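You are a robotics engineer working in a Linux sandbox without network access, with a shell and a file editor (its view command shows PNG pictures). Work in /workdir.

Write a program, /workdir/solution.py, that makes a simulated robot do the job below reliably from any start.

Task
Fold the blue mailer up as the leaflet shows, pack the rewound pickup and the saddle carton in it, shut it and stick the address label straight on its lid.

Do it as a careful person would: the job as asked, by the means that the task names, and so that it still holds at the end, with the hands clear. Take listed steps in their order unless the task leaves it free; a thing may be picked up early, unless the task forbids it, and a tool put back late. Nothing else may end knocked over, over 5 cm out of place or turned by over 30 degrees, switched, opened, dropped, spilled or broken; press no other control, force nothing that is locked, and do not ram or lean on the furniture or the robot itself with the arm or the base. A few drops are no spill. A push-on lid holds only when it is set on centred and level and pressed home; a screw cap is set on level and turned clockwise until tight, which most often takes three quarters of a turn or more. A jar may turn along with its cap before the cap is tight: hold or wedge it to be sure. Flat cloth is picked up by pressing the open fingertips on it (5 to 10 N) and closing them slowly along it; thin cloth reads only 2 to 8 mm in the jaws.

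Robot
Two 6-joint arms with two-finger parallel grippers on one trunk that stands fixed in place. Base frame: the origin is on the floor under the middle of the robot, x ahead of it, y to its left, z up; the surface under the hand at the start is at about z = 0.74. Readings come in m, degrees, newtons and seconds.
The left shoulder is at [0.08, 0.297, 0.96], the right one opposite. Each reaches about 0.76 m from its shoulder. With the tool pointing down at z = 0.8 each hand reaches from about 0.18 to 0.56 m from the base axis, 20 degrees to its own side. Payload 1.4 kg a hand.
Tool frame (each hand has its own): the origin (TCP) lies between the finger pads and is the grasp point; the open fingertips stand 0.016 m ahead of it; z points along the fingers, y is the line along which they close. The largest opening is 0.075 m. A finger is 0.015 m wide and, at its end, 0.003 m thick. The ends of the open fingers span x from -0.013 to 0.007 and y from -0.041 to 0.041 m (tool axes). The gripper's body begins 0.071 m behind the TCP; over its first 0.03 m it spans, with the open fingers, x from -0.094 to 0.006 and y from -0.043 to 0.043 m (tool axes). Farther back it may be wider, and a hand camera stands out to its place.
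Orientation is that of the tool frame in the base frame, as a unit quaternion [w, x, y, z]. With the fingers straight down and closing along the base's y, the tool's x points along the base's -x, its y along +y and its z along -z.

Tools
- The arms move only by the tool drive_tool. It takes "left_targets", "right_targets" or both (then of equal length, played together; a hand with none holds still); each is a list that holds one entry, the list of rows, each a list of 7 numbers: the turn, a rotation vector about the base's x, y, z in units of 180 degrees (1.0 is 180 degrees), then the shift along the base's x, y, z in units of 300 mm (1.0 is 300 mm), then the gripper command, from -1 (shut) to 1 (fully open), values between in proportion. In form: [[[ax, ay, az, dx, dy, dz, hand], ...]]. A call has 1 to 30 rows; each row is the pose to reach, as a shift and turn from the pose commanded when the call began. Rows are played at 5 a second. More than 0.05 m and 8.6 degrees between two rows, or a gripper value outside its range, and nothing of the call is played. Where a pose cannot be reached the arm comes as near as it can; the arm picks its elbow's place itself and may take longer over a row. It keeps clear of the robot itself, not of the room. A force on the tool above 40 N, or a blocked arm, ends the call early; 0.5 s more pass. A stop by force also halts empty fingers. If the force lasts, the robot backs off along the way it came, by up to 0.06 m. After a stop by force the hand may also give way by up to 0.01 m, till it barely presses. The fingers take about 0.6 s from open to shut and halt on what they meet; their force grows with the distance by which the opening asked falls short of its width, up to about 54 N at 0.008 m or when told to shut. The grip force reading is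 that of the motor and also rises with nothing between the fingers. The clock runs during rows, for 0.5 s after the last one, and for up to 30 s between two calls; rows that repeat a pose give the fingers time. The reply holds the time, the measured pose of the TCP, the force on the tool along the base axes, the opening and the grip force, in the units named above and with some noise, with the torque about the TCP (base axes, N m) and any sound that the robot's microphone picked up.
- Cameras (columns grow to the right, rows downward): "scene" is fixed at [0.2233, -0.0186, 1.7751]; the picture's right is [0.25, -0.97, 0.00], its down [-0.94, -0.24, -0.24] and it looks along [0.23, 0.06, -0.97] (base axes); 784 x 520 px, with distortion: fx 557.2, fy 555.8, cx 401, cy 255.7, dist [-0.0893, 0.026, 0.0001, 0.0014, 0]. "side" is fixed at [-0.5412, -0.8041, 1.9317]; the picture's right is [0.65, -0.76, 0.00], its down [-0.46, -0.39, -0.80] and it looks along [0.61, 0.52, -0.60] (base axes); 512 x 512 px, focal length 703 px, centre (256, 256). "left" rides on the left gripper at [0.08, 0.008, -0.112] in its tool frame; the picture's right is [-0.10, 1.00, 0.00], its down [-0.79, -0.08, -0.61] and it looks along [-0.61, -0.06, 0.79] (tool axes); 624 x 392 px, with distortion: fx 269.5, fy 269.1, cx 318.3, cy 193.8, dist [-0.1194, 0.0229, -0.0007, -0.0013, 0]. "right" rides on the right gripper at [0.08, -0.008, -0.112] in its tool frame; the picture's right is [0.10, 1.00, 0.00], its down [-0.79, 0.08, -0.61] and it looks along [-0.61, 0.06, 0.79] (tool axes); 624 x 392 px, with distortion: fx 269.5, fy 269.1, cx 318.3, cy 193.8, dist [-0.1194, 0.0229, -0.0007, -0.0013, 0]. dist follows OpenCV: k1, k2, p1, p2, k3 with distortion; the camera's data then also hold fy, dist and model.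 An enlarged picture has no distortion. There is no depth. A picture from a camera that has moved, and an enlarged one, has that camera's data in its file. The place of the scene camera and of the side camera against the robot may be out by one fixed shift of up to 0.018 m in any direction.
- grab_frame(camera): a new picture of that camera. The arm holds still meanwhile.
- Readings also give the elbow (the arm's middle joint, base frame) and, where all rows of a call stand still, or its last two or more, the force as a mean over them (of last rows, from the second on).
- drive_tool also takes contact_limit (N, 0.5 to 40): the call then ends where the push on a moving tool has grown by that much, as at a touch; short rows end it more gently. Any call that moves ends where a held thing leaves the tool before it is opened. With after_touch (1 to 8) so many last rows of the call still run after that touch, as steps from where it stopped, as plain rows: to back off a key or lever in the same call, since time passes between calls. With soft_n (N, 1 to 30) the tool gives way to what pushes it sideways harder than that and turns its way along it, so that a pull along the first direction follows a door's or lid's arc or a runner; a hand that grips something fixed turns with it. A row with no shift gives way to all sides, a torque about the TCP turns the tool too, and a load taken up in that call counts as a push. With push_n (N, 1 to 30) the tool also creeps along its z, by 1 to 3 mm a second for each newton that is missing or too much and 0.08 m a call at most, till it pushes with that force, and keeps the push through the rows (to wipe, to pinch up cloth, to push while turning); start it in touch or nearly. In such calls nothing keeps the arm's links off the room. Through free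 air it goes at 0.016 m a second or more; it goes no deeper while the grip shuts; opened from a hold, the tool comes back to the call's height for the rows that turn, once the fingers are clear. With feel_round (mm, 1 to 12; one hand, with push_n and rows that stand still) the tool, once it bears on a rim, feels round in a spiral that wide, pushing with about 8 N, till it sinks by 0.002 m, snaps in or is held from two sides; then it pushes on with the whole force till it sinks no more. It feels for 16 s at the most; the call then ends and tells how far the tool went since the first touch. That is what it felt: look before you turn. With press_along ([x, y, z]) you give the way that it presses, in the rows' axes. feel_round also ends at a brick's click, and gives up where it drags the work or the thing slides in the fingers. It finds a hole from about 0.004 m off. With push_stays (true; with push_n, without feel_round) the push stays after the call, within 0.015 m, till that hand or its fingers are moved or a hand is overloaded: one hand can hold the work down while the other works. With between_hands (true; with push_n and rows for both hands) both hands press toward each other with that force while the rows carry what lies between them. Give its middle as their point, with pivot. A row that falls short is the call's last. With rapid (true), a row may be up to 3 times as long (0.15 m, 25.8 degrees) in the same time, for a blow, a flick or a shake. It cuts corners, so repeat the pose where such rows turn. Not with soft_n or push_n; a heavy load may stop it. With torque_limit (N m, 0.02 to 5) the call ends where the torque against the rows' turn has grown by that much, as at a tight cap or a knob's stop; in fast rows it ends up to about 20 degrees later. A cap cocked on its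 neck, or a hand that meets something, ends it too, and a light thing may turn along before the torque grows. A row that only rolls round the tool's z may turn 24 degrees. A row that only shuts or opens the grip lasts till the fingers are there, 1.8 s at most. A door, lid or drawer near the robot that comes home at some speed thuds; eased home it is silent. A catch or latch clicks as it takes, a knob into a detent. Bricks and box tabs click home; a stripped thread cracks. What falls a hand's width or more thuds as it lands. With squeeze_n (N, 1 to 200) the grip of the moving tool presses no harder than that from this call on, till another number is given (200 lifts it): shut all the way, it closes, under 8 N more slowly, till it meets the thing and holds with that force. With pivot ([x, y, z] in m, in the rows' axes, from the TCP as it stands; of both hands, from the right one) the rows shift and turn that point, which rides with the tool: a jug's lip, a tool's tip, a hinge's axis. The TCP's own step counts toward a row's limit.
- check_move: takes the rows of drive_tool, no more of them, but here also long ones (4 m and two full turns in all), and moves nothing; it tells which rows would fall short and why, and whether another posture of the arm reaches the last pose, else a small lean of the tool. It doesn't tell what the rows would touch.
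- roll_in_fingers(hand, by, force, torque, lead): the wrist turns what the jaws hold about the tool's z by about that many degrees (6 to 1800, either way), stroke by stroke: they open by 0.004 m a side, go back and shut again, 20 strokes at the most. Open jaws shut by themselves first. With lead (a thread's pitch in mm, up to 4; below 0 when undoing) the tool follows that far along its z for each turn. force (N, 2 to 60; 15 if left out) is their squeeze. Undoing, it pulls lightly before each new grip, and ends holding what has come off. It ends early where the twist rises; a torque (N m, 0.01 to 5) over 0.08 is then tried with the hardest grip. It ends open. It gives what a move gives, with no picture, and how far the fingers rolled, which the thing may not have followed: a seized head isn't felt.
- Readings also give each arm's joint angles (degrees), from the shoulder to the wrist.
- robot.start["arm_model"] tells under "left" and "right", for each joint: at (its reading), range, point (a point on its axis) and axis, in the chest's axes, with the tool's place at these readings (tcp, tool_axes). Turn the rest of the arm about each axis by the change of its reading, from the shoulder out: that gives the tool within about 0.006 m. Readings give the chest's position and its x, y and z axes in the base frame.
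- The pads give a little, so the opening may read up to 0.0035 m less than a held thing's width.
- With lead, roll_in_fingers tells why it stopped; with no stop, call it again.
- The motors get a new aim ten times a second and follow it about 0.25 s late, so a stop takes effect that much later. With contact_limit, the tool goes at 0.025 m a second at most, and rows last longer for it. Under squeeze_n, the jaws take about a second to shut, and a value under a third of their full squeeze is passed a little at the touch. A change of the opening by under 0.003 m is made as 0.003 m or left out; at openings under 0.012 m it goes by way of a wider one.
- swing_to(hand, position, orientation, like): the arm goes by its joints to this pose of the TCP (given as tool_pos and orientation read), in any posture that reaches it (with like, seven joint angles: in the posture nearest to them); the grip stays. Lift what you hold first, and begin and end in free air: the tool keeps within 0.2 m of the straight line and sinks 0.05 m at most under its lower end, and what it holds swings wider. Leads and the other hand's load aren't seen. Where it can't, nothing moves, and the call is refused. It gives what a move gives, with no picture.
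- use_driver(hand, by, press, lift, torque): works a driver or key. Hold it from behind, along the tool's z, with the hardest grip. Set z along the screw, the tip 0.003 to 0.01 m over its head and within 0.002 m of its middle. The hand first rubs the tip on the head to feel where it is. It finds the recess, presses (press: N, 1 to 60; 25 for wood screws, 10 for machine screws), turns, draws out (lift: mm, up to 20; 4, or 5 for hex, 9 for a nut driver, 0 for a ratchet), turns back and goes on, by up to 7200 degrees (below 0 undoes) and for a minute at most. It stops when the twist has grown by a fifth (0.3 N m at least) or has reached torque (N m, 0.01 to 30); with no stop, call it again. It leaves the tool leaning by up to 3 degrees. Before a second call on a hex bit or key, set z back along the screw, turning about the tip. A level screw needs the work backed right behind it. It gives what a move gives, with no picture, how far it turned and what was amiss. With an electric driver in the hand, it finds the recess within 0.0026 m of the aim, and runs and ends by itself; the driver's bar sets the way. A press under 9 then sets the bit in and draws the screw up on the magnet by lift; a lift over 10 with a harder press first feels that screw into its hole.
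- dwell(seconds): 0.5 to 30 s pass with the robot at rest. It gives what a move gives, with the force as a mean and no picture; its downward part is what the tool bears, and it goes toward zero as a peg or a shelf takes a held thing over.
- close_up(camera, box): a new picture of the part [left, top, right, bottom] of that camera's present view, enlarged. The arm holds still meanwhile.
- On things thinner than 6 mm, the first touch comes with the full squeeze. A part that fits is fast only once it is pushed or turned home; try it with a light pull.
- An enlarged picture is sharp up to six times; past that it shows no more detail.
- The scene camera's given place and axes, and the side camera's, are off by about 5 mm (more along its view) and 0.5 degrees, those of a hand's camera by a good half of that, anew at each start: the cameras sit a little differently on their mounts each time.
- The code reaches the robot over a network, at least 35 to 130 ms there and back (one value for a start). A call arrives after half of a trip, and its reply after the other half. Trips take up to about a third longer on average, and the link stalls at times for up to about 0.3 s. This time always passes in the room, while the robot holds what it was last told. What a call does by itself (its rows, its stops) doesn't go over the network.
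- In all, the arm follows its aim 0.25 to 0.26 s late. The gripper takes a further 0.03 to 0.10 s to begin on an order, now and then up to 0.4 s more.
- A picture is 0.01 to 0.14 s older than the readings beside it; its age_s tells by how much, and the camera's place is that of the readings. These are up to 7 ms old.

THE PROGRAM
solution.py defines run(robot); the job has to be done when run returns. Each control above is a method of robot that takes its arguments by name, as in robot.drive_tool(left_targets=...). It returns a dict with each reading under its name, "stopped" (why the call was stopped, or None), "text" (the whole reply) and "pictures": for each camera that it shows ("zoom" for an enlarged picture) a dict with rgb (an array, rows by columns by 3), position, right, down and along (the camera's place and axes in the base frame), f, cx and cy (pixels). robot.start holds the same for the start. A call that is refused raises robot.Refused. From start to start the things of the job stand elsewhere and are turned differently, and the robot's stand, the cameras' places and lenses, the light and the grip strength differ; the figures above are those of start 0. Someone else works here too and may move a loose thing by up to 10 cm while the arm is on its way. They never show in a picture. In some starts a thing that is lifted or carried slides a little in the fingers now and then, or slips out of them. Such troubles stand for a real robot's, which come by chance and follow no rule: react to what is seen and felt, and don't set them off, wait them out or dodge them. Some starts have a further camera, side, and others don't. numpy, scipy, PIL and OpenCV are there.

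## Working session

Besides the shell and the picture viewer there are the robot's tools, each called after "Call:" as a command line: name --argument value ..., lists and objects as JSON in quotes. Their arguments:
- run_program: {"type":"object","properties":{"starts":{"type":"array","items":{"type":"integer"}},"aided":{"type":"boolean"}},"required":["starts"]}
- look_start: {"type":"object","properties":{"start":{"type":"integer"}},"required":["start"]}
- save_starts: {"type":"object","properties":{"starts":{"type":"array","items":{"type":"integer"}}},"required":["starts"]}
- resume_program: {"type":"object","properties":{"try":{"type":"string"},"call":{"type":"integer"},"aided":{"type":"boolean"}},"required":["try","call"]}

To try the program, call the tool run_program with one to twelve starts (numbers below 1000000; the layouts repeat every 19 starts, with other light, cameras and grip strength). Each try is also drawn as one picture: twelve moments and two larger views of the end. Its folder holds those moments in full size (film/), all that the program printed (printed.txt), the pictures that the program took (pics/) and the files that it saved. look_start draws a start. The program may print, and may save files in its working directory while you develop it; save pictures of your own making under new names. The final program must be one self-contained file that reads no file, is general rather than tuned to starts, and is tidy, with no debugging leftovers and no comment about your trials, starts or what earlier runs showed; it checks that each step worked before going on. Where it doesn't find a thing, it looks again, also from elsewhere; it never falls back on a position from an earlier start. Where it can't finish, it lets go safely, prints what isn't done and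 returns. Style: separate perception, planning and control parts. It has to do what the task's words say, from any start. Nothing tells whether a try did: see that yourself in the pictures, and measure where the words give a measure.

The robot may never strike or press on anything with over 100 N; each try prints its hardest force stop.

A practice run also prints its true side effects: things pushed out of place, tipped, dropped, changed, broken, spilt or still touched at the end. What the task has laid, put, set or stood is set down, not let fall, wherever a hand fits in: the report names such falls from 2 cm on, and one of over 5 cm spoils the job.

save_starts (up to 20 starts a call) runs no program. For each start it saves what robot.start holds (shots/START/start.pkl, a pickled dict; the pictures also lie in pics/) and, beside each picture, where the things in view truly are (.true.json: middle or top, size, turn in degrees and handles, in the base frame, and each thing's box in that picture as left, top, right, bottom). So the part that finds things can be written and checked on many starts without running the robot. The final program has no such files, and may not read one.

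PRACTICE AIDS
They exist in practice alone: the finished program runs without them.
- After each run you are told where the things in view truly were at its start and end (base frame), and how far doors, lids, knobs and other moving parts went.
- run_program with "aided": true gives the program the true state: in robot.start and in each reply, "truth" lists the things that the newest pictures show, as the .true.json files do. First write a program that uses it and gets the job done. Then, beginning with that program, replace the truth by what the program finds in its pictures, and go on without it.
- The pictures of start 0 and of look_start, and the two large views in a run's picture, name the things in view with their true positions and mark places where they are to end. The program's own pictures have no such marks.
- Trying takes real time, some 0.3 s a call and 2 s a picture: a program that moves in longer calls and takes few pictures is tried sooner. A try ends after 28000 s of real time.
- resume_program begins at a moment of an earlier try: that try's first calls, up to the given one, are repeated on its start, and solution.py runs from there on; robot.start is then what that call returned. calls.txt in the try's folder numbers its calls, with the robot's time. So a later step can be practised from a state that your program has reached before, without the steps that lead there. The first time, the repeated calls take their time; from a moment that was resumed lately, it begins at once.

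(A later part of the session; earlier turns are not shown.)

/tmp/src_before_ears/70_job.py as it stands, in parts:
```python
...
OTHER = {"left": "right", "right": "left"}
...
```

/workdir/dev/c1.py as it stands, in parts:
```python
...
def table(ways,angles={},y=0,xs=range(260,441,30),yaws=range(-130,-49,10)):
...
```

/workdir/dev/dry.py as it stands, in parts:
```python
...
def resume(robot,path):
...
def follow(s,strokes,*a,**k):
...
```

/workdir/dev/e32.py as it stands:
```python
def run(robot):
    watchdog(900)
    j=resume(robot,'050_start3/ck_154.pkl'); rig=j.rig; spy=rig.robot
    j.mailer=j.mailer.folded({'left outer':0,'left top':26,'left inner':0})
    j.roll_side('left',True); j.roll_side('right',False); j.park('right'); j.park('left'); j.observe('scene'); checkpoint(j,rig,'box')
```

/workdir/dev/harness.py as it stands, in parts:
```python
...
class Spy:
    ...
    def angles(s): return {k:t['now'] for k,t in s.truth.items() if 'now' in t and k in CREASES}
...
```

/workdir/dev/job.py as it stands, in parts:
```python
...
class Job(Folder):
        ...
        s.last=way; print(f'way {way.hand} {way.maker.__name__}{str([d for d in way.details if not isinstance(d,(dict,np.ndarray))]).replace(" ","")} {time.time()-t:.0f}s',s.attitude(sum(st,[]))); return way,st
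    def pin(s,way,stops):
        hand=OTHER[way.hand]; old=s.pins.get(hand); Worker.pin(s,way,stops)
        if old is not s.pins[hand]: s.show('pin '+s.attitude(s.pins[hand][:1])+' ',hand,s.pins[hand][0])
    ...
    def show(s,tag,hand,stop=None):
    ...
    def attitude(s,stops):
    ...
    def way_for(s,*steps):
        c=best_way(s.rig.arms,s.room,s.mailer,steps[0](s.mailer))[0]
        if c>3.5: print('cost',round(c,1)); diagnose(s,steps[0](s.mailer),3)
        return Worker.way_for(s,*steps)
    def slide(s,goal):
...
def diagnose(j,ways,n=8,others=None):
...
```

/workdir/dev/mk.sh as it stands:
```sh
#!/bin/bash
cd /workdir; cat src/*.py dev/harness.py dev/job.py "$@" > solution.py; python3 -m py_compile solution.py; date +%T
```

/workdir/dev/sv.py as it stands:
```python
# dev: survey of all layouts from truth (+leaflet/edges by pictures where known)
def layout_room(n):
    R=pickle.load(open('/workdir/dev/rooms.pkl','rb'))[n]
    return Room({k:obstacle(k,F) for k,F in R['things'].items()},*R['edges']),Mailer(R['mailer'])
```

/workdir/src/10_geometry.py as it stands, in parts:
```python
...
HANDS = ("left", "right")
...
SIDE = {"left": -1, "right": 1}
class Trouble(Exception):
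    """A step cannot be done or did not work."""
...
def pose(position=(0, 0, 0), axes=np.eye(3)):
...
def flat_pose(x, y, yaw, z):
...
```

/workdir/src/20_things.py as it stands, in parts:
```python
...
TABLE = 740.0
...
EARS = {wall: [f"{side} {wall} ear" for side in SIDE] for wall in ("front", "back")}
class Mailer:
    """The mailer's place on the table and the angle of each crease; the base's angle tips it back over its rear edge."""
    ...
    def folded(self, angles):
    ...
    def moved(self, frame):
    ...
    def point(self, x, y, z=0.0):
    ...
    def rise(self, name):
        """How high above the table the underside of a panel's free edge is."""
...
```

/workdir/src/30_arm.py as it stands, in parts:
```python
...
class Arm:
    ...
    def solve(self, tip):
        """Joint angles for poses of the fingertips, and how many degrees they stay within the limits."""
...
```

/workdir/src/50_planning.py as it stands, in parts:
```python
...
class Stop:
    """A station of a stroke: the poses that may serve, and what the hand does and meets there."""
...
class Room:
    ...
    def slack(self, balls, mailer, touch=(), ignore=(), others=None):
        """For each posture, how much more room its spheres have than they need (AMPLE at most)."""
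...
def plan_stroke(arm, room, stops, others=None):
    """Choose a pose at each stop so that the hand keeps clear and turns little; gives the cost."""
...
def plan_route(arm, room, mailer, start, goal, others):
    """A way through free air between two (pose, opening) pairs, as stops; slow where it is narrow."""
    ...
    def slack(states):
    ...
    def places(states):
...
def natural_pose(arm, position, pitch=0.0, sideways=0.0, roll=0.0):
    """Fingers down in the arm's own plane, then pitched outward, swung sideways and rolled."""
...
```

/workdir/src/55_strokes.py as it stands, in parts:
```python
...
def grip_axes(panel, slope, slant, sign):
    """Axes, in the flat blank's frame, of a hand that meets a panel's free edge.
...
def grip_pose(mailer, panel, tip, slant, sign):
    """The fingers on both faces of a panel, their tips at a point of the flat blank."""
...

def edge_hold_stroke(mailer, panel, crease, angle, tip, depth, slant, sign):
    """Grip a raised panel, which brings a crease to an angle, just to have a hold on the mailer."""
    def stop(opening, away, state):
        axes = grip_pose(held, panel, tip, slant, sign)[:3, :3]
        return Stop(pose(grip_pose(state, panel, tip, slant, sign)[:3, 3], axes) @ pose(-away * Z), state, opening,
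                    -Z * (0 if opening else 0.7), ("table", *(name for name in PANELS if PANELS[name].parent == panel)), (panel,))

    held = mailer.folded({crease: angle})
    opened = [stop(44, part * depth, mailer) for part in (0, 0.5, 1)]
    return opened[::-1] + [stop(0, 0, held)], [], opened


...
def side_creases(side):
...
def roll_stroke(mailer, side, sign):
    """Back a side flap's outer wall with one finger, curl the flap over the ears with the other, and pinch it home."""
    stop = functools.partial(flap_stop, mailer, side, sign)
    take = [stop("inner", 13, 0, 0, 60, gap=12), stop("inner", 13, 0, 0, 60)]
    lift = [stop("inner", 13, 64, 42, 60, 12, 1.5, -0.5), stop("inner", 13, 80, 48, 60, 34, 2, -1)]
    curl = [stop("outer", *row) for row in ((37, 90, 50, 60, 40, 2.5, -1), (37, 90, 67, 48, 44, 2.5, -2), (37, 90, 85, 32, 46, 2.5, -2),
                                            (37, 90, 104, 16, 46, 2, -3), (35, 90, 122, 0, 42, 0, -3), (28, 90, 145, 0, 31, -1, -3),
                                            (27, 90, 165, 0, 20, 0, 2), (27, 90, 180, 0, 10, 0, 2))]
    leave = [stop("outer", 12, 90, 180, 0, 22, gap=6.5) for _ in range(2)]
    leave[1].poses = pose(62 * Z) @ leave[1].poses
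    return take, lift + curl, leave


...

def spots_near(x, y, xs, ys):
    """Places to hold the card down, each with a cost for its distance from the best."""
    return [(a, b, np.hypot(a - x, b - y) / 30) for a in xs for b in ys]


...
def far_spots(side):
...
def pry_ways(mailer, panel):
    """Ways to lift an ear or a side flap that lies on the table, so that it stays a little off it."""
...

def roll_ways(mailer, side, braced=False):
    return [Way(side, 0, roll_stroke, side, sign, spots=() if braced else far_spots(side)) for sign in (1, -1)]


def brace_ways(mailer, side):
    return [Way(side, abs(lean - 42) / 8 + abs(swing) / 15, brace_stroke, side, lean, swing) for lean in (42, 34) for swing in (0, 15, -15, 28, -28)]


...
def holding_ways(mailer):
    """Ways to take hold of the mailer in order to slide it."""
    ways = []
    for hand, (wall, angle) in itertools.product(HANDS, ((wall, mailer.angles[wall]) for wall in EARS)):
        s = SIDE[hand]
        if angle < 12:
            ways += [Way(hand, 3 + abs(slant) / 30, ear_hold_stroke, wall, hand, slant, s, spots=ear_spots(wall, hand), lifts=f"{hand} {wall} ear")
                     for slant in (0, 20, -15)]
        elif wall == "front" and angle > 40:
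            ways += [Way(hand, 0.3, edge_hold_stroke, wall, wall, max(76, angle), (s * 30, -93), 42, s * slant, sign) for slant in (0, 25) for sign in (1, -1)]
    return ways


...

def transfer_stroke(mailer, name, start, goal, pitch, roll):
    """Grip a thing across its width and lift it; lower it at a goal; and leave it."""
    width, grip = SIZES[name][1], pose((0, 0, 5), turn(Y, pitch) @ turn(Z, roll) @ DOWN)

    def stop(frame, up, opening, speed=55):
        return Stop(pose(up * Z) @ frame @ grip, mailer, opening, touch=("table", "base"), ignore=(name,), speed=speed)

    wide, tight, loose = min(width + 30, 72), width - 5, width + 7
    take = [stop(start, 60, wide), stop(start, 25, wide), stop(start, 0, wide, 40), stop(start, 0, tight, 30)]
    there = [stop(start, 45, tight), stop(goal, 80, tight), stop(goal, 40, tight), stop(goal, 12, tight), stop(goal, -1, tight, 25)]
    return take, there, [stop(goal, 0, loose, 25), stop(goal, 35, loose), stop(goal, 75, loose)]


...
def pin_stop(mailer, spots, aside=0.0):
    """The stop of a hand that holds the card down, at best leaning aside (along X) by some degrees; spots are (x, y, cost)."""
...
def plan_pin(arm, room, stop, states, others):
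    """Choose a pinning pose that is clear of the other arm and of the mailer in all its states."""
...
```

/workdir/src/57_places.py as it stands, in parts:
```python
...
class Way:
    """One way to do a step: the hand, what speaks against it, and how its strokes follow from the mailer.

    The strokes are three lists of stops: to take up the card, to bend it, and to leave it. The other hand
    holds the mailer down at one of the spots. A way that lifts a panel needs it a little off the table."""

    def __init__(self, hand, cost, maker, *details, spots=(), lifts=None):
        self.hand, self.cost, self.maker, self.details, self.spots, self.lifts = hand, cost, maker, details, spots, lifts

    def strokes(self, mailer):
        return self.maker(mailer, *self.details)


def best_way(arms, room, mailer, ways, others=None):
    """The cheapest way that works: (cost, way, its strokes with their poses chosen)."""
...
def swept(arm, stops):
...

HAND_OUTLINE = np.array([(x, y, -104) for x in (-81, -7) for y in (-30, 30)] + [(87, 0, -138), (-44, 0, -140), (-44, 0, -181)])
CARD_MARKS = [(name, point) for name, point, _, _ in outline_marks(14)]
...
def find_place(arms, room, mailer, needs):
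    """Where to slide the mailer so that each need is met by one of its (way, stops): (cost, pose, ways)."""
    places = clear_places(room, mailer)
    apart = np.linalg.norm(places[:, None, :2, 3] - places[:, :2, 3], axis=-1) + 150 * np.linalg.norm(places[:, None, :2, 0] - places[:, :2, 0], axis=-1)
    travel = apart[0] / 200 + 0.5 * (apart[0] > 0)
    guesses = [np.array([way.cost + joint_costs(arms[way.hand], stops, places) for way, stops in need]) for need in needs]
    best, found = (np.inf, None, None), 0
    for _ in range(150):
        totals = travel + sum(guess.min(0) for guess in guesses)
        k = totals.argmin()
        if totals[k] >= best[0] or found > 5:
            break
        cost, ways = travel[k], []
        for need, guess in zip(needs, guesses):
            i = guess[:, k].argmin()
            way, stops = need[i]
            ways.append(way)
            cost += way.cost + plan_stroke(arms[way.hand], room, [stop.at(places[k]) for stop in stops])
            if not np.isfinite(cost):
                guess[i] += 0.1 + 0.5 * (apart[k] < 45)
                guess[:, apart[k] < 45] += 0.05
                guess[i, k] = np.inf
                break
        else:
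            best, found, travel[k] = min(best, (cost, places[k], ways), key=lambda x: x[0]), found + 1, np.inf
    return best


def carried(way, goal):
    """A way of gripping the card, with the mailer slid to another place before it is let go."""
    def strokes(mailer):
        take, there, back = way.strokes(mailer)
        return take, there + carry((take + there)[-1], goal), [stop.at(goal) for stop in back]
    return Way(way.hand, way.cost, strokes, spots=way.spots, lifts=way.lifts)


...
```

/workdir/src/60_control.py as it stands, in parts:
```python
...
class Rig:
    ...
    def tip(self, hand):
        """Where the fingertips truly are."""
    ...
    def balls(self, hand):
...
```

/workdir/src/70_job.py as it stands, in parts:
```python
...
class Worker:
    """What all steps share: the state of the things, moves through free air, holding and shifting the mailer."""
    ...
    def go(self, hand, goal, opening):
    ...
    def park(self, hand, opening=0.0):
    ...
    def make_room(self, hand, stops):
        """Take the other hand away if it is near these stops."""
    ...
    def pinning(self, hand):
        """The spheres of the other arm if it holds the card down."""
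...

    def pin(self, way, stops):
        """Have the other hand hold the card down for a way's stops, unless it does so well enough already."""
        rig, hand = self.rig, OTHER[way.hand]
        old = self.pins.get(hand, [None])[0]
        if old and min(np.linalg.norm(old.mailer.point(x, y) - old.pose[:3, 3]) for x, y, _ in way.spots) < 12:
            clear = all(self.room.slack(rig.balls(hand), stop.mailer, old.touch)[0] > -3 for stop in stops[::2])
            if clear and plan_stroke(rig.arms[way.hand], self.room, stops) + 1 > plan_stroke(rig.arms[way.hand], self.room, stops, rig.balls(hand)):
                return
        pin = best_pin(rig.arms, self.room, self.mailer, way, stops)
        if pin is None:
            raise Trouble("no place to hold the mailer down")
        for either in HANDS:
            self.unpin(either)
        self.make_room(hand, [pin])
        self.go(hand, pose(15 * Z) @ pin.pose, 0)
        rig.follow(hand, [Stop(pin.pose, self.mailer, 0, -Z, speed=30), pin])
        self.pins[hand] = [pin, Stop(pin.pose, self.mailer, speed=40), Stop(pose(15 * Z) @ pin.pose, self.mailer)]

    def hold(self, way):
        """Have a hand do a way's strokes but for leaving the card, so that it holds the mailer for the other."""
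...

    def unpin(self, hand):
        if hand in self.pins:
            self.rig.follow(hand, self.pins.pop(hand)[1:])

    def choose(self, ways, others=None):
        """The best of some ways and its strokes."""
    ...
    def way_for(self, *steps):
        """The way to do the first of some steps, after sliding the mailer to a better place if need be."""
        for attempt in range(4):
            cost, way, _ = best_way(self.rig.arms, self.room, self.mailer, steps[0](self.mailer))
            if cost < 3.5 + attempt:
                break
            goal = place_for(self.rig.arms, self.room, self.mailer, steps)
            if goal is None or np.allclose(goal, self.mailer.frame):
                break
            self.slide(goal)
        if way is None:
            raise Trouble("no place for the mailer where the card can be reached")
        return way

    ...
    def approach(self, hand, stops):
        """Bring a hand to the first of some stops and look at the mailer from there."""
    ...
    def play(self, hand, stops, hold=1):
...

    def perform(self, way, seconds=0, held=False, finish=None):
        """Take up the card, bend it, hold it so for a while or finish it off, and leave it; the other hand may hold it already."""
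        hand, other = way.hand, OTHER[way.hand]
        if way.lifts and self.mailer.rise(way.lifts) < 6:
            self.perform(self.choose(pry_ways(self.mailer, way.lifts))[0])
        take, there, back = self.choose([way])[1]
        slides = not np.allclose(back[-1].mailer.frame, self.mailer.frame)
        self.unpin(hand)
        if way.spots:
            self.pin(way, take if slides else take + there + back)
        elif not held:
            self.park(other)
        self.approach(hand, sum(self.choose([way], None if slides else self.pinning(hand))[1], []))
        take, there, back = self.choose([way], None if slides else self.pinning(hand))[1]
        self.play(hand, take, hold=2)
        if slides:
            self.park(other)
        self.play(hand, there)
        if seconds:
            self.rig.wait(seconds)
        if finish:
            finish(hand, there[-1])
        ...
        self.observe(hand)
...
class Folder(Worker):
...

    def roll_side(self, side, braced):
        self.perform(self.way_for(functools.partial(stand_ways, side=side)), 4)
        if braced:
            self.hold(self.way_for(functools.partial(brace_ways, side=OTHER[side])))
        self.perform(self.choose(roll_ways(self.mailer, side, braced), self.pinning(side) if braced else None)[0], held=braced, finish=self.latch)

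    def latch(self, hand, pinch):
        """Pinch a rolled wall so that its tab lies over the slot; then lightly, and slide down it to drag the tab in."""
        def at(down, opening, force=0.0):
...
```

```bash
cd /workdir; sed -i 's/leave = \[stop("outer", 12, 90, 180, 0, 22, gap=6.5)/leave = [stop("outer", 25, 90, 180, 0, 22, gap=6.5)/' src/55_strokes.py; dev/mk.sh dev/e32.py; timeout 500 python3 dev/dry.py 3 2>&1 | tail -30
```

```text
00:21:13
way left stand_stroke['left',-1] 0s 57@-168c-82 59@-168c-81 61@-168c-81
way right brace_stroke['right',42,0] 0s 42@-0c-180
way left roll_stroke['left',-1] 0s 64@-146c-63 59@-132c-58 49@-122c-66 43@-108c-77 40@-90c-90
cost inf
r ['right', 1] 10 0=feeder:-24b135 1=feeder:-20b160
r ['right', -1] 10 0=j5:-15 1=j5:-17 2=j5:-21 3=j5:-20 4=j3:-19 5=j3:-19 6=j5:-14
slide to [380.   0.] -90 from [375.2 -64.1] -89
way left strokes[] 0s 25@178c-180 25@177c-180 25@177c180
way right pry_stroke['rightinner',(204.3,-22),64,-20,1] 0s 21@-71c-93
way right stand_stroke['right',1] 0s 58@-24c-107 60@-23c-107 62@-23c-107 64@-34c-117
way right roll_stroke['right',1] 0s 64@-34c-117 59@-48c-122 49@-58c-114 43@-72c-103 40@-90c-90
Traceback (most recent call last):
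  File "/workdir/dev/dry.py", line 20, in <module>
    f=Fake(N); run(f); print('sim s',f.rows/5)
               ~~~^^^
  File "<string>", line 2090, in run
  File "<string>", line 1907, in roll_side
  File "<string>", line 2026, in perform
  File "<string>", line 1840, in perform
  File "<string>", line 2005, in pin
  File "<string>", line 1759, in pin
Trouble: no place to hold the mailer down
```

```bash
cd /workdir; python3 - <<'E'
import re
p='src/55_strokes.py'; s=open(p).read()
s=s.replace('''def spots_near(''','''def wall_hold_stroke(mailer, side, slant, sign):
    """Grip a finished side wall from above, to have a hold on the box."""
    def stop(height, opening):
        grip = pose((SIDE[side] * 79.3, -0.25 * abs(slant) * np.sign(slant) * SIDE[side] * 0, height), grip_axes(f"{side} outer", 90, slant, sign))
        return Stop(mailer.frame @ grip, mailer, opening, -Z * (0 if opening else 4), ("front", "back"),
                    (*side_creases(side), f"{side} front ear", f"{side} back ear") if height < 70 else (), speed=45)

    opened = [stop(height, 34) for height in (38, 58, 78)]
    return opened[::-1] + [stop(38, 0)], [], opened


def spots_near(''',1)
s=s.replace("(SIDE[side] * 79.3, -0.25 * abs(slant) * np.sign(slant) * SIDE[side] * 0, height)","(SIDE[side] * 79.3, 0, height)")
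s=s.replace('''def roll_ways(mailer, side, braced=False):
    return [Way(side, 0, roll_stroke, side, sign, spots=() if braced else far_spots(side)) for sign in (1, -1)]
''','''def roll_ways(mailer, side):
    return [Way(side, 0, roll_stroke, side, sign) for sign in (1, -1)]


def wall_hold_ways(mailer, side):
    return [Way(side, abs(slant) / 30, wall_hold_stroke, side, slant, sign) for slant in (0, 15, -15, 30, -30) for sign in (1, -1)]
''')
open(p,'w').write(s)
p='src/70_job.py'; s=open(p).read()
a=s.index("        if braced:\n"); b=s.index("    def latch")
s=s[:a]+'''        self.hold(self.way_for(functools.partial(brace_ways if braced else wall_hold_ways, side=OTHER[side])))
        self.perform(self.choose(roll_ways(self.mailer, side), self.pinning(side))[0], held=True, finish=self.latch)

'''+s[b:]
open(p,'w').write(s)
E
dev/mk.sh dev/e32.py; timeout 500 python3 dev/dry.py 3 2>&1 | tail -30
```

```text
00:21:47
way left stand_stroke['left',-1] 0s 57@-168c-82 59@-168c-81 61@-168c-81
way right brace_stroke['right',42,0] 0s 42@-0c-180
way left roll_stroke['left',-1] 0s 64@-146c-63 59@-132c-58 49@-122c-66 43@-108c-77 40@-90c-90
cost inf
r ['right', 1] 10 0=feeder:-24b135 1=feeder:-20b160
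r ['right', -1] 10 0=j5:-15 1=j5:-17 2=j5:-21 3=j5:-20 4=j3:-19 5=j3:-19 6=j5:-14
slide to [380.   0.] -90 from [375.2 -64.1] -89
way left strokes[] 0s 25@178c-180 25@177c-180 25@177c180
way right pry_stroke['rightinner',(204.3,-22),64,-20,1] 0s 21@-71c-93
way right stand_stroke['right',1] 0s 58@-24c-107 60@-23c-107 62@-23c-107 64@-34c-117
cost inf
l ['left', 0, 1] 7 0=j5:-23 1=j5:-23 2=j5:-23 3=j5:-23 4=j5:-23 5=j5:-23 6=j5:-23
l ['left', 0, -1] 7 0=tuck:-23b135 1=tuck:-31b135 2=tuck:-31b135 3=tuck:-31b135 4=tuck:-31b135 5=tuck:-31b135 6=tuck:-23b135
l ['left', 15, 1] 7 0=j5:-19 1=j5:-19 2=j5:-19 3=j5:-19 4=j5:-19 5=j5:-19 6=j5:-19
Traceback (most recent call last):
  File "/workdir/dev/dry.py", line 20, in <module>
    f=Fake(N); run(f); print('sim s',f.rows/5)
               ~~~^^^
  File "<string>", line 2104, in run
  File "<string>", line 1920, in roll_side
  File "<string>", line 2044, in way_for
  File "<string>", line 1812, in way_for
Trouble: no place for the mailer where the card can be reached
```

```bash
cd /workdir; python3 - <<'E'
p='src/55_strokes.py'; s=open(p).read()
s=s.replace("[Way(side, abs(slant) / 30, wall_hold_stroke, side, slant, sign) for slant in (0, 15, -15, 30, -30) for sign in (1, -1)]","[Way(side, slant / 40, wall_hold_stroke, side, -SIDE[side] * slant, sign) for slant in (0, 15, 28, 38, 46) for sign in (1, -1)]")
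s=s.replace("(SIDE[side] * 79.3, 0, height)","(SIDE[side] * 79.3, -abs(slant) / 4, height)")
open(p,'w').write(s)
E
dev/mk.sh dev/e32.py; timeout 500 python3 dev/dry.py 3 2>&1 | tail -30
```

```text
00:22:03
way left stand_stroke['left',-1] 0s 57@-168c-82 59@-168c-81 61@-168c-81
way right brace_stroke['right',42,0] 0s 42@-0c-180
way left roll_stroke['left',-1] 0s 64@-146c-63 59@-132c-58 49@-122c-66 43@-108c-77 40@-90c-90
cost inf
r ['right', 1] 10 0=feeder:-24b135 1=feeder:-20b160
r ['right', -1] 10 0=j5:-15 1=j5:-17 2=j5:-21 3=j5:-20 4=j3:-19 5=j3:-19 6=j5:-14
slide to [380.   0.] -90 from [375.2 -64.1] -89
way left strokes[] 0s 25@178c-180 25@177c-180 25@177c180
way right pry_stroke['rightinner',(204.3,-22),64,-20,1] 0s 21@-71c-93
way right stand_stroke['right',1] 0s 58@-24c-107 60@-23c-107 62@-23c-107 64@-34c-117
way left wall_hold_stroke['left',38,-1] 0s 38@-90c-90
r ['right', 1] 14 8=rw:-6b74 9=rw:-6b74 10=rw:-6b74 11=rw:-6b74 12=rw:-6b74
r ['right', -1] 14 0=j5:-11 1=j5:-9 2=j5:-5 3=j5:-3 4=j5:-1 5=j5:-3 6=j5:-9
Traceback (most recent call last):
  File "/workdir/dev/dry.py", line 20, in <module>
    f=Fake(N); run(f); print('sim s',f.rows/5)
               ~~~^^^
  File "<string>", line 2104, in run
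  File "<string>", line 1921, in roll_side
  File "<string>", line 2014, in choose
  File "<string>", line 1798, in choose
Trouble: no way to reach the card
```

```bash
cd /workdir; cat > dev/t1.py <<'E'
def run(robot):
    j=resume(robot,'050_start3/ck_154.pkl'); rig=j.rig
    m=Mailer(flat_pose(380,0,-90,TABLE),j.mailer.angles|{'left outer':90,'left top':90,'left inner':90,'right outer':50,'right top':30,'front':88,'back':88}|{e:90 for w in EARS for e in EARS[w]})
    print({k:round(a) for k,a in m.angles.items()})
    for y in (0,40,-40):
      for yaw in (-90,-80,-100):
        m=m.moved(flat_pose(380,y,yaw,TABLE)); o=[]
        for h in wall_hold_ways(m,'left'):
            c,_,st=best_way(rig.arms,j.room,m,[h])
            if st: o.append(f'{h.details[1:]}:{c:.1f}+{best_way(rig.arms,j.room,m,roll_ways(m,"right"),swept(rig.arms["left"],st[0][-1:]))[0]:.1f}')
        print(y,yaw,round(best_way(rig.arms,j.room,m,roll_ways(m,"right"))[0],1),*o)
E
dev/mk.sh dev/t1.py; timeout 500 python3 dev/dry.py 3 2>&1 | tail -30
```

```text
00:22:23
{'base': 0, 'front': 88, 'back': 88, 'lid': 0, 'tuck': 0, 'left front ear': 90, 'left back ear': 90, 'left outer': 90, 'left top': 90, 'left inner': 90, 'left wing': 0, 'right front ear': 90, 'right back ear': 90, 'right outer': 50, 'right top': 30, 'right inner': 1, 'right wing': 1}
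0 -90 1.0 (28, -1):1.1+inf (38, -1):0.9+inf (46, -1):1.4+1.5
0 -80 1.0 (28, -1):1.1+inf (38, -1):1.3+inf
0 -100 1.0 (28, -1):1.1+inf (38, -1):0.9+inf (46, -1):1.3+inf
40 -90 1.0 (28, -1):1.1+inf (38, -1):0.9+inf (46, -1):1.4+inf
40 -80 1.0 (28, -1):1.1+inf (38, -1):1.3+inf
40 -100 1.0 (28, -1):1.1+inf (38, -1):0.9+inf (46, -1):1.3+inf
-40 -90 1.0 (28, -1):1.1+inf (38, -1):0.9+inf (46, -1):1.4+1.4
-40 -80 1.0 (28, -1):1.1+inf (38, 1):6.7+1.0 (38, -1):1.3+inf
-40 -100 1.0 (28, -1):1.1+inf (38, -1):0.9+inf (46, -1):1.3+inf
sim s 0.0
```

```bash
cd /workdir; python3 - <<'E'
p='src/55_strokes.py'; s=open(p).read()
a=s.index("def wall_hold_stroke"); b=s.index("def spots_near")
s=s[:a]+s[b:]
a=s.index("def roll_ways"); b=s.index("def brace_ways")
s=s[:a]+'''def roll_ways(mailer, side):
    """The first side is rolled with the walls braced upright; after that they stand, and the box is held by its front wall."""
    holds = front_hold_ways(mailer, OTHER[side], 10) if mailer.angles[f"{OTHER[side]} inner"] > 70 else brace_ways(mailer, OTHER[side])
    return [Way(side, 0, roll_stroke, side, sign, holds=holds) for sign in (1, -1)]


def front_hold_ways(mailer, hand, press=0.7):
    return [Way(hand, 0.3 + abs(slant - 20) / 50, edge_hold_stroke, "front", max(76, mailer.angles["front"]), (SIDE[hand] * 30, -93), 42,
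                SIDE[hand] * slant, sign, press) for slant in (0, 22, 38) for sign in (1, -1)]


'''+s[b:]
s=s.replace('''            ways += [Way(hand, 0.3, edge_hold_stroke, wall, wall, max(76, angle), (s * 30, -93), 42, s * slant, sign) for slant in (0, 25) for sign in (1, -1)]
''','''            ways += front_hold_ways(mailer, hand)
''')
s=s.replace("def edge_hold_stroke(mailer, panel, crease, angle, tip, depth, slant, sign):","def edge_hold_stroke(mailer, panel, angle, tip, depth, slant, sign, press):")
s=s.replace('"""Grip a raised panel, which brings a crease to an angle, just to have a hold on the mailer."""','"""Grip a raised panel, which brings its crease to an angle, just to have a hold on the mailer."""')
s=s.replace("-Z * (0 if opening else 0.7), (\"table\", *(name","-Z * press, (\"table\", *(name")
s=s.replace('''    def stop(opening, away, state):
        axes = grip_pose(held''','''    def stop(opening, away, state, press=0.0):
        axes = grip_pose(held''')
s=s.replace("held = mailer.folded({crease: angle})","held = mailer.folded({panel: angle})")
s=s.replace("return opened[::-1] + [stop(0, 0, held)], [], opened","return opened[::-1] + [stop(0, 0, held)], [stop(0, 0, held, press)], [stop(0, 0, held)] + opened")
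open(p,'w').write(s)

p='src/57_places.py'; s=open(p).read()
a=s.index("    The strokes are three"); b=s.index("HAND_OUTLINE")
s=s[:a]+'''    The strokes are three lists of stops: to take up the card, to bend it, and to leave it. Meanwhile the other hand presses
    the card down at one of the spots, or takes one of the holds. A way that lifts a panel needs it a little off the table."""

    def __init__(self, hand, cost, maker, *details, spots=(), holds=(), lifts=None):
        self.hand, self.cost, self.maker, self.details = hand, cost, maker, details
        self.spots, self.holds, self.lifts = spots, holds, lifts

    def strokes(self, mailer):
        return self.maker(mailer, *self.details)


def best_way(arms, room, mailer, ways, others=None, helped=False):
    """The cheapest way that works, alone or with the other hand's help: (cost, way, its strokes with their poses chosen)."""
    rated = []
    for way in sorted(ways, key=lambda way: way.cost):
        if way.cost < min([np.inf] + [entry[0] for entry in rated]) + 3 * helped:
            strokes = way.strokes(mailer)
            rated.append((way.cost + plan_stroke(arms[way.hand], room, sum(strokes, []), others), way, strokes))
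    best = (np.inf, None, None)
    for cost, way, strokes in sorted(rated, key=lambda entry: entry[0])[:6]:
        if cost < best[0] - 1.5 * helped:
            cost += best_help(arms, room, way, sum(strokes, []))[0] if helped else 0
            best = (cost, way, strokes) if cost < best[0] else best
    return best


def swept(arm, stops):
    return arm.balls(arm.solve(np.array([stop.pose for stop in stops]))[0], np.array([stop.opening for stop in stops]))


def in_place(stops):
    """Those of a way's stops that the other hand helps with: of a way that slides the mailer, just taking hold."""
    if np.allclose(stops[0].mailer.frame, stops[-1].mailer.frame):
        return stops
    return stops[:1 + [stop.opening for stop in stops].index(0)]


def best_help(arms, room, way, stops):
    """What the other hand does best during a way's stops, a pinning stop or a way to hold, and what that adds to their cost."""
    stops = in_place(stops)
    arm, other, mailer = arms[way.hand], arms[OTHER[way.hand]], stops[0].mailer
    free, path, states = plan_stroke(arm, room, stops), swept(arm, stops), [stop.mailer for stop in stops[2::2]]
    best = (np.inf if way.spots or way.holds else 0, None)

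    def weigh(help_, cost, held):
        return (cost + plan_stroke(arm, room, stops, swept(other, [held])) - free if cost < best[0] else np.inf), help_

    for aside in (0, 15, 28, 40) if way.spots else ():
        pin = pin_stop(mailer, way.spots, SIDE[other.name] * aside)
        if best[0] > aside / 20:
            best = min(best, weigh(pin, plan_pin(other, room, pin, states, None if aside else path) + aside ** 2 / 1200, pin), key=lambda entry: entry[0])
    for hold in way.holds:
        if best[0] > hold.cost:
            take, there, back = hold.strokes(mailer)
            best = min(best, weigh(hold, hold.cost + plan_stroke(other, room, take + there + back), (take + there)[-1]), key=lambda entry: entry[0])
    return best


'''+s[b:]
s=s.replace('''            cost += way.cost + plan_stroke(arms[way.hand], room, [stop.at(places[k]) for stop in stops])
''','''            stops = [stop.at(places[k]) for stop in stops]
            cost += way.cost + plan_stroke(arms[way.hand], room, stops)
            cost += best_help(arms, room, way, stops)[0] / 2 if cost < best[0] else 0
''')
s=s.replace("return Way(way.hand, way.cost, strokes, spots=way.spots, lifts=way.lifts)","return Way(way.hand, way.cost, strokes, spots=way.spots, lifts=way.lifts)")
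open(p,'w').write(s)

p='src/70_job.py'; s=open(p).read()
a=s.index("    def pin(self"); b=s.index("    def unpin")
s=s[:a]+'''    def still_helps(self, way, stops):
        """Whether the other hand presses the card down well enough for a way's stops where it is."""
        rig, hand = self.rig, OTHER[way.hand]
        old, arm = self.pins.get(hand, [None])[0], rig.arms[way.hand]
        return (old and any(np.linalg.norm(old.mailer.point(x, y) - old.pose[:3, 3]) < 12 for x, y, _ in way.spots)
                and all(self.room.slack(rig.balls(hand), stop.mailer, old.touch)[0] > -3 for stop in stops[::2])
                and plan_stroke(arm, self.room, stops) + 1 > plan_stroke(arm, self.room, stops, rig.balls(hand)))

    def help_with(self, way):
        """Have the other hand hold the mailer as a way needs it, or go out of the way."""
        hand, stops = OTHER[way.hand], sum(way.strokes(self.mailer), [])
        if not way.spots and not way.holds:
            self.park(hand)
        elif not self.still_helps(way, in_place(stops)):
            help_ = best_help(self.rig.arms, self.room, way, stops)[1]
            if help_ is None:
                raise Trouble("no way to hold the mailer")
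            for either in HANDS:
                self.unpin(either)
            self.pin(hand, help_) if way.spots else self.hold(help_)

    def pin(self, hand, pin):
        self.make_room(hand, [pin])
        self.go(hand, pose(15 * Z) @ pin.pose, 0)
        self.rig.follow(hand, [Stop(pin.pose, self.mailer, 0, -Z, speed=30), pin])
        self.pins[hand] = [pin, Stop(pin.pose, self.mailer, speed=40), Stop(pose(15 * Z) @ pin.pose, self.mailer)]

    def hold(self, way):
        """Have a hand do a way's strokes but for leaving the card."""
        self.approach(way.hand, sum(self.choose([way])[1], []))
        take, there, back = self.choose([way])[1]
        self.play(way.hand, take, hold=3)
        self.play(way.hand, there, hold=3)
        self.pins[way.hand] = (take + there)[-1:] + back

'''+s[b:]
s=s.replace('''            cost, way, _ = best_way(self.rig.arms, self.room, self.mailer, steps[0](self.mailer))
            if cost < 3.5 + attempt:''','''            cost, way, _ = best_way(self.rig.arms, self.room, self.mailer, steps[0](self.mailer), helped=True)
            if cost < 6 + 2 * attempt:''')
a=s.index("    def perform("); b=s.index("        self.play(hand, take, hold=2)")
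s=s[:a]+'''    def perform(self, way, seconds=0, finish=None):
        """Take up the card, bend it, hold it so for a while or finish it off, and leave it."""
        hand, other = way.hand, OTHER[way.hand]
        if way.lifts and self.mailer.rise(way.lifts) < 6:
            self.perform(self.choose(pry_ways(self.mailer, way.lifts))[0])
        slides = not np.allclose(way.strokes(self.mailer)[-1][-1].mailer.frame, self.mailer.frame)
        self.unpin(hand)
        self.help_with(way)
        self.approach(hand, sum(self.choose([way], None if slides else self.pinning(hand))[1], []))
        take, there, back = self.choose([way], None if slides else self.pinning(hand))[1]
'''+s[b:]
a=s.index("    def roll_side"); b=s.index("    def latch")
s=s[:a]+'''    def roll_side(self, side):
        steps = [functools.partial(ways, side=side) for ways in (stand_ways, roll_ways)]
        self.perform(self.way_for(*steps), 4)
        self.perform(self.way_for(steps[1]), finish=self.latch)

'''+s[b:]
open(p,'w').write(s)
p='dev/job.py'; s=open(p).read()
a=s.index("    def pin(s,"); b=s.index("    def transfer")
s=s[:a]+'''    def pin(s,hand,pin): Worker.pin(s,hand,pin); s.show('pin '+s.attitude([pin])+' ',hand,pin)
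'''+s[b:]
s=s.replace('''        c=best_way(s.rig.arms,s.room,s.mailer,steps[0](s.mailer))[0]
        if c>3.5: print('cost',round(c,1)); diagnose(s,steps[0](s.mailer),3)
        return Worker.way_for(s,*steps)''','''        t=time.time(); c=best_way(s.rig.arms,s.room,s.mailer,steps[0](s.mailer),helped=True)[0]
        if c>6: print('cost',round(c,1)); diagnose(s,steps[0](s.mailer),2)
        w=Worker.way_for(s,*steps)
        if time.time()-t>8: print(f'way_for {c:.1f} {time.time()-t:.0f}s')
        return w''')
open(p,'w').write(s)
E
sed -i "s/j.roll_side('left',True); j.roll_side('right',False)/j.roll_side('left'); j.roll_side('right')/" dev/e32.py
dev/mk.sh dev/e32.py; timeout 500 python3 dev/dry.py 3 2>&1 | tail -30
```

```text
00:23:57
way left stand_stroke['left',-1] 0s 57@-168c-82 59@-168c-81 61@-168c-81
way right brace_stroke['right',42,0] 0s 42@-0c-180
way left roll_stroke['left',-1] 0s 64@-146c-63 59@-132c-58 49@-122c-66 43@-108c-77 40@-90c-90
cost inf
r ['right', 1] 10 0=feeder:-24b135 1=feeder:-20b160
r ['right', -1] 10 0=j5:-15 1=j5:-17 2=j5:-21 3=j5:-20 4=j3:-19 5=j3:-19 6=j5:-14
slide to [380.   0.] -90 from [375.2 -64.1] -89
way left strokes[] 0s 22@178c-180 22@177c180 22@177c179
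way_for inf 8s
way right pry_stroke['rightinner',(204.3,-22),64,-20,1] 0s 21@-71c-93
way right stand_stroke['right',1] 0s 58@-24c-107 60@-23c-107 62@-23c-107 64@-34c-117
way left edge_hold_stroke['front',np.float64(91.0),(-30,-93),42,-38,1,10] 0s 38@179c-179
way right roll_stroke['right',1] 0s 64@-34c-117 59@-48c-122 49@-58c-114 43@-72c-103 40@-90c-90
sim s 214.2
```

Call:
resume_program --try "050_start3" --call 154 --aided true

```text
start 3: the program crashed; ended at 576 s after 46 calls; force stops 0; side effects: none; picture: runs/062_start3/film.png
truly, at the start (base frame, m): blue mailer middle [0.355, -0.138, 0.741], turned -66.0 degrees; rewound pickup middle [0.29, 0.15, 0.748], turned 126.0 degrees; blue mailer inside top [0.358, -0.136, 0.743], turned -66.0 degrees; saddle carton middle [0.476, 0.147, 0.748], turned 41.0 degrees; address label middle [0.341, -0.446, 0.815], turned -94.0 degrees; blue mailer right front ear middle [0.325, -0.263, 0.741], turned to -0.0 degrees (shut 90.0, open 0.0); blue mailer front wall middle [0.282, -0.171, 0.741], turned to 0.0 degrees (shut 90.0, open 0.0); blue mailer right outer wall middle [0.401, -0.24, 0.741], turned to -0.0 degrees (shut 90.0, open 0.0); blue mailer right wall top middle [0.414, -0.27, 0.741], turned to -0.0 degrees (shut 90.0, open 0.0); blue mailer right inner wall middle [0.427, -0.298, 0.741], turned to -0.0 degrees (shut 90.0, open 0.0); label feeder middle [0.383, -0.45, 0.777], turned -94.0 degrees; blue mailer right back ear middle [0.469, -0.198, 0.741], turned to 0.0 degrees (shut 90.0, open 0.0); blue mailer left front ear middle [0.241, -0.077, 0.741], turned to -0.0 degrees (shut 90.0, open 0.0); blue mailer back wall middle [0.428, -0.104, 0.741], turned to -0.0 degrees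 (shut 90.0, open 0.0); blue mailer left outer wall middle [0.309, -0.035, 0.741], turned to -0.0 degrees (shut 90.0, open 0.0); blue mailer left wall top middle [0.295, -0.006, 0.741], turned to -0.0 degrees (shut 90.0, open 0.0)
truly, at the end (base frame, m): blue mailer middle [0.401, 0.0, 0.741], turned -100.0 degrees; rewound pickup middle [0.571, 0.193, 0.748], turned 179.0 degrees; blue mailer inside top [0.405, -0.001, 0.743], turned -100.0 degrees; saddle carton middle [0.557, 0.12, 0.748], turned 0.0 degrees; address label middle [0.341, -0.446, 0.815], turned -94.0 degrees; blue mailer right front ear middle [0.359, -0.075, 0.769], turned to 87.5 degrees (shut 90.0, open 0.0); blue mailer front wall middle [0.35, 0.008, 0.77], turned to 89.3 degrees (shut 90.0, open 0.0); blue mailer right back ear middle [0.417, -0.086, 0.77], turned to 84.1 degrees (shut 90.0, open 0.0); blue mailer right lid wing middle [0.44, -0.101, 0.85], turned to -0.4 degrees (shut 90.0, open 0.0); blue mailer lid middle [0.455, -0.01, 0.849], turned to -0.7 degrees (shut 90.0, open 0.0); blue mailer right outer wall middle [0.382, -0.111, 0.742], turned to 0.1 degrees (shut 90.0, open 0.0); blue mailer back wall middle [0.453, -0.009, 0.771], turned to 88.6 degrees (shut 90.0, open 0.0); blue mailer left wall top middle [0.415, 0.079, 0.8], turned to 87.8 degrees (shut 90.0, open 0.0); blue mailer right wall top middle [0.377, -0.143, 0.742], turned to 0.4 degrees (shut 90.0, open 0.0); blue mailer left front ear middle [0.386, 0.084, 0.769], turned to 89.4 degrees (shut 90.0, open 0.0); blue mailer left inner wall middle [0.414, 0.075, 0.772], turned to 91.4 degrees (shut 90.0, open 0.0)
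truly, parts that move: blue mailer right front ear turns from 90 (shut) to 0 (open) degrees: -0 at the start, -0 to 90.1 on the way, 87.5 at the end; blue mailer front wall turns from 90 (shut) to 0 (open) degrees: 0 at the start, 0 to 89.3 on the way, 89.3 at the end; blue mailer right outer wall turns from 90 (shut) to 0 (open) degrees: -0 at the start, -0 to 0.9 on the way, 0.1 at the end; blue mailer right wall top turns from 90 (shut) to 0 (open) degrees: -0 at the start, -0 to 0.5 on the way, 0.4 at the end; blue mailer right inner wall turns from 90 (shut) to 0 (open) degrees: -0 at the start, -0.1 to -0 on the way, -0.1 at the end; blue mailer right back ear turns from 90 (shut) to 0 (open) degrees: 0 at the start, 0 to 88 on the way, 84.1 at the end; blue mailer left front ear turns from 90 (shut) to 0 (open) degrees: -0 at the start, -0 to 100.8 on the way, 89.4 at the end; blue mailer back wall turns from 90 (shut) to 0 (open) degrees: -0 at the start, -0 to 88.6 on the way, 88.6 at the end
by 0.031 m and 6.0 degrees)']
way left strokes[] 0s 22@-176c179 22@-175c179
[188] seen l d[2,1,-2]y3 front=89 back=88 lfe=82!89 lbe=96!89 lo=89 lt=92 li=38?7!91 rfe=90 rbe=87
[189] 4/4 l[-30,-52,44] e[0,1,1] F[0,2,0] o2.5 M[0,1]y0t0 lfe=89/82 lbe=89/96 li=91/38
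[191] 3/3 l[-92,-6,45] e[7,-4,1] F[2,1,2] o2.5 M[-56,41]y-3t1 lfe=89/82 lbe=89/96 li=91/38
[192] 4/4 l[-45,-57,79] e[1,-3,-3] F[-1,-2,0] o44.3 M[9,-8]y0t0 lfe=89/82 lbe=89/96 li=91/38
[193] seen l d[8,-5,-1]y1 front=90 back=88 lfe=81!89 lbe=95!89 lo=89 lt=86 li=35!91 rfe=89 rbe=87
CK 193 193
slide to [400.   0.] -100 from [415.3  -8.4] -89
way right strokes[] 0s 22@-1c0 22@-7c-5 22@-12c-11
[196] seen r d[1,-4,1]y-1 front=90 back=89 lfe=81!89 lbe=95 lo=85 lt=86 li=35 rfe=88 rbe=85
[197] 4/4 r[28,-50,48] e[-2,2,5] F[1,-2,1] o2.2 M[0,3]y0t0 lfe=89/81 lo=90/85 li=91/35
[198] 2/2 r[10,-63,48] e[-1,5,5] F[-2,4,-1] o2.2 M[-8,-6]y-10t0 lfe=89/81 lo=90/85 li=91/35
[199] 4/4 r[43,-53,82] e[-2,-1,1] F[-1,0,0] o43.9 M[0,6]y-0t0 lfe=89/81 li=91/35
[200] seen r d[0,7,-2]y-1 front=89 back=88 lfe=80!89 lbe=94 lo=84 lt=86 li=36!91 rfe=87 rbe=84
CK 200 200
way_for inf 88s
way right pry_stroke['rightinner',(204.3,-22),64,-20,1] 0s 21@-71c-93
Traceback (most recent call last):
  File "solution.py", line 2123, in run
    j.roll_side('left'); j.roll_side('right'); j.park('right'); j.park('left'); j.observe('scene'); checkpoint(j,rig,'box')
                         ~~~~~~~~~~~^^^^^^^^^
  File "solution.py", line 1939, in roll_side
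    self.perform(self.way_for(*steps), 4)
    ~~~~~~~~~~~~^^^^^^^^^^^^^^^^^^^^^^^^^
  File "solution.py", line 2057, in perform
    Worker.perform(s,way,*a,**k); checkpoint(s,s.rig,str(s.rig.robot.n))
    ~~~~~~~~~~~~~~^^^^^^^^^^^^^^
  File "solution.py", line 1873, in perform
    self.perform(self.choose(pry_ways(self.mailer, way.lifts))[0])
    ~~~~~~~~~~~~^^^^^^^^^^^^^^^^^^^^^^^^^^^^^^^^^^^^^^^^^^^^^^^^^^
  File "solution.py", line 2057, in perform
    Worker.perform(s,way,*a,**k); checkpoint(s,s.rig,str(s.rig.robot.n))
    ~~~~~~~~~~~~~~^^^^^^^^^^^^^^
  File "solution.py", line 1876, in perform
    self.help_with(way)
    ~~~~~~~~~~~~~~^^^^^
  File "solution.py", line 1794, in help_with
    raise Trouble("no way to hold the mailer")
<run_path>.Trouble: no way to hold the mailer
```

```bash
cd /workdir; cut -c1-200 runs/062*/printed.txt | head -36; ls runs/062*
```

```text
[157] pin 12@-45c1  r[46,-4,4] e[1,-4,0] F[0,-1,21] o0.0 M[0,0]y-0t0 
way left stand_stroke['left',-1] 0s 57@-168c-82 59@-168c-81 61@-168c-81
[159] seen l d[0,-1,0]y-1 front=77 back=68 lfe=85 lbe=73 lo=4!0 lt=23 rfe=84 rbe=81
[160] 2/2 l[-192,3,20] e[-1,3,2] F[-1,1,3] o0.0 M[0,0]y-0t0 
[161] 6/6 l[-70,-3,74] e[-1,-3,1] F[-2,-1,2] o0.0 M[0,0]y-0t0 lfe=100/90 lo=93/90 lt=37/52 lbe=98/90 li=2/-2
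[163] 2/2 l[-140,3,61] e[1,3,1] F[1,-1,0] o0.0 M[0,0]y-0t0 lo=51/48 lt=27/30 lbe=75/73
[164] seen l d[0,-1,0]y-1 front=76 back=68 lfe=87?9 lbe=73?12 lo=50 lt=28 rfe=84 rbe=81
CK 164 164
way right brace_stroke['right',42,0] 0s 42@-0c-180
[167] seen r d[2,-5,2]y0 front=78 back=68 lfe=87?9 lbe=72?12 lo=51 lt=28 rfe=84 rbe=81
[168] 2/2 r[68,3,58] e[1,-2,-1] F[0,-1,3] o53.3 M[0,0]y-0t0 rbe=86/81
[169] 3/3 r[71,0,47] e[3,-1,-3] F[0,0,12] o21.6 M[0,0]y-0t0 rfe=89/84 rbe=86/81 lo=46/51 lbe=80/72
way left roll_stroke['left',-1] 0s 64@-146c-63 59@-132c-58 49@-122c-66 43@-108c-77 40@-90c-90
[171] seen l d[0,5,-1]y-0 front=85 back=83 lfe=86 lbe=102!80 lo=45 lt=28 rfe=84!89 rbe=82!86
[172] 2/2 l[-135,-3,59] e[-1,-3,-1] F[-1,0,-1] o0.0 M[0,0]y-0t0 rfe=89/84 lbe=80/102
  !![174] stopped in row 3 (left hand): the held thing left the tool; the commanded pose is now the measured one ['stopped in row 3 (left hand): the held thing left the tool; the commanded pose is now
[175] 10/10 l[-78,3,32] e[1,3,3] F[-2,-2,0] o9.4 M[3,3]y-1t0 lo=90/90 lt=70/90 lbe=90/102 li=110/90
  !![180] None ['heard: click']
[183] 2/2 l[-80,0,84] e[0,0,-4] F[0,0,-1] o22.0 M[0,0]y-0t0 lbe=89/102
[184] seen l d[1,-1,3]y0 front=88 back=87 lfe=84!89 lbe=96!89 lo=87 lt=77?10!88 li=90?11 rfe=90 rbe=87
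CK 184 184
cost inf
r ['right', 1] 10 0=feeder:-25b135 1=feeder:-21b200
r ['right', -1] 10 0=j5:-15 1=j5:-17 2=j5:-21 3=j5:-19 4=j3:-21 5=j5:-19 6=j5:-13
slide to [420.   0.] -90 from [373.  -67.1] -90
  !![186] None ['right hand out of reach, approached as far as the arm can: row 15 (row 15: joint 4 at its end (1 is at the shoulder); short by 0.031 m and 6.0 degrees)']
way left strokes[] 0s 22@-176c179 22@-175c179
[188] seen l d[2,1,-2]y3 front=89 back=88 lfe=82!89 lbe=96!89 lo=89 lt=92 li=38?7!91 rfe=90 rbe=87
[189] 4/4 l[-30,-52,44] e[0,1,1] F[0,2,0] o2.5 M[0,1]y0t0 lfe=89/82 lbe=89/96 li=91/38
[191] 3/3 l[-92,-6,45] e[7,-4,1] F[2,1,2] o2.5 M[-56,41]y-3t1 lfe=89/82 lbe=89/96 li=91/38
[192] 4/4 l[-45,-57,79] e[1,-3,-3] F[-1,-2,0] o44.3 M[9,-8]y0t0 lfe=89/82 lbe=89/96 li=91/38
[193] seen l d[8,-5,-1]y1 front=90 back=88 lfe=81!89 lbe=95!89 lo=89 lt=86 li=35!91 rfe=89 rbe=87
CK 193 193
slide to [400.   0.] -100 from [415.3  -8.4] -89
way right strokes[] 0s 22@-1c0 22@-7c-5 22@-12c-11
[196] seen r d[1,-4,1]y-1 front=90 back=89 lfe=81!89 lbe=95 lo=85 lt=86 li=35 rfe=88 rbe=85
calls.txt
ck_164.pkl
ck_184.pkl
ck_193.pkl
ck_200.pkl
film
film.png
pics
printed.txt
solution.py
views
```

```bash
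cd /workdir; grep -n "^18[4-7]" runs/062*/calls.txt | cut -c1-400; python3 - <<'E'
import pickle,numpy as np
s=pickle.load(open('shots/3/start.pkl','rb')); print(s['arm_model']['right']['range'])
E
cat > dev/t1.py <<'E'
def run(robot):
    j=resume(robot,'062_start3/ck_184.pkl'); rig=j.rig
    h='right'; arm=rig.arms[h]; j.unpin(h)
    goal=natural_pose(arm,(300,-430,1000)); r=plan_route(arm,j.room,j.mailer,(rig.tip(h),rig.grip[h]),(goal,0),rig.balls('left'))
    for s in r[::5]: q,sl=arm.solve(s.pose); print(s.pose[:3,3],np.degrees(q),round(float(sl)))
E
dev/mk.sh dev/t1.py; timeout 500 python3 dev/dry.py 3 2>&1 | tail -30
```

```text
184:184 503.8 s grab_frame
185:185 511.9 s drive_tool
186:186 516.0 s drive_tool
187:187 519.9 s drive_tool
[[-148.0, 173.0], [-88.0, 118.0], [0.0, 0.0], [2.0, 175.0], [-88.0, 88.0], [2.0, 178.0], [-118.0, 118.0]]
00:27:15
[ 370.8 -137.   816.4] [  1.7  28.5 125.6  23.7  48.7  92. ] 26
[ 380.2 -155.2  823.7] [ -0.5  27.1 122.7  28.2  51.7  85.2] 33
[ 387.4 -174.8  831.8] [ -2.7  25.8 119.7  32.7  54.7  78.5] 40
[ 392.5 -195.5  840.9] [ -5.   24.5 116.7  37.1  57.8  71.7] 46
[ 395.3 -217.3  851. ] [ -7.2  23.1 113.7  41.6  60.8  64.9] 46
[ 395.8 -239.9  862.1] [ -9.4  21.8 110.7  46.1  63.9  58.2] 42
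[ 393.8 -263.   874.3] [-11.6  20.5 107.8  50.6  66.9  51.4] 37
[ 389.3 -286.5  887.5] [-13.9  19.1 104.8  55.   69.9  44.6] 33
[ 382.3 -310.1  901.7] [-16.1  17.8 101.8  59.5  73.   37.9] 28
[ 372.9 -333.5  917. ] [-18.3  16.5  98.8  64.   76.   31.1] 24
[ 361.  -356.3  933.4] [-20.5  15.1  95.8  68.4  79.1  24.3] 20
[ 346.8 -378.4  950.7] [-22.7  13.8  92.9  72.9  82.1  17.6] 15
[ 330.4 -399.4  969. ] [-25.   12.5  89.9  77.4  85.1  10.8] 11
[ 312.  -419.   988.1] [-27.2  11.1  86.9  81.9  88.2   4.1] 6
sim s 2.4
```

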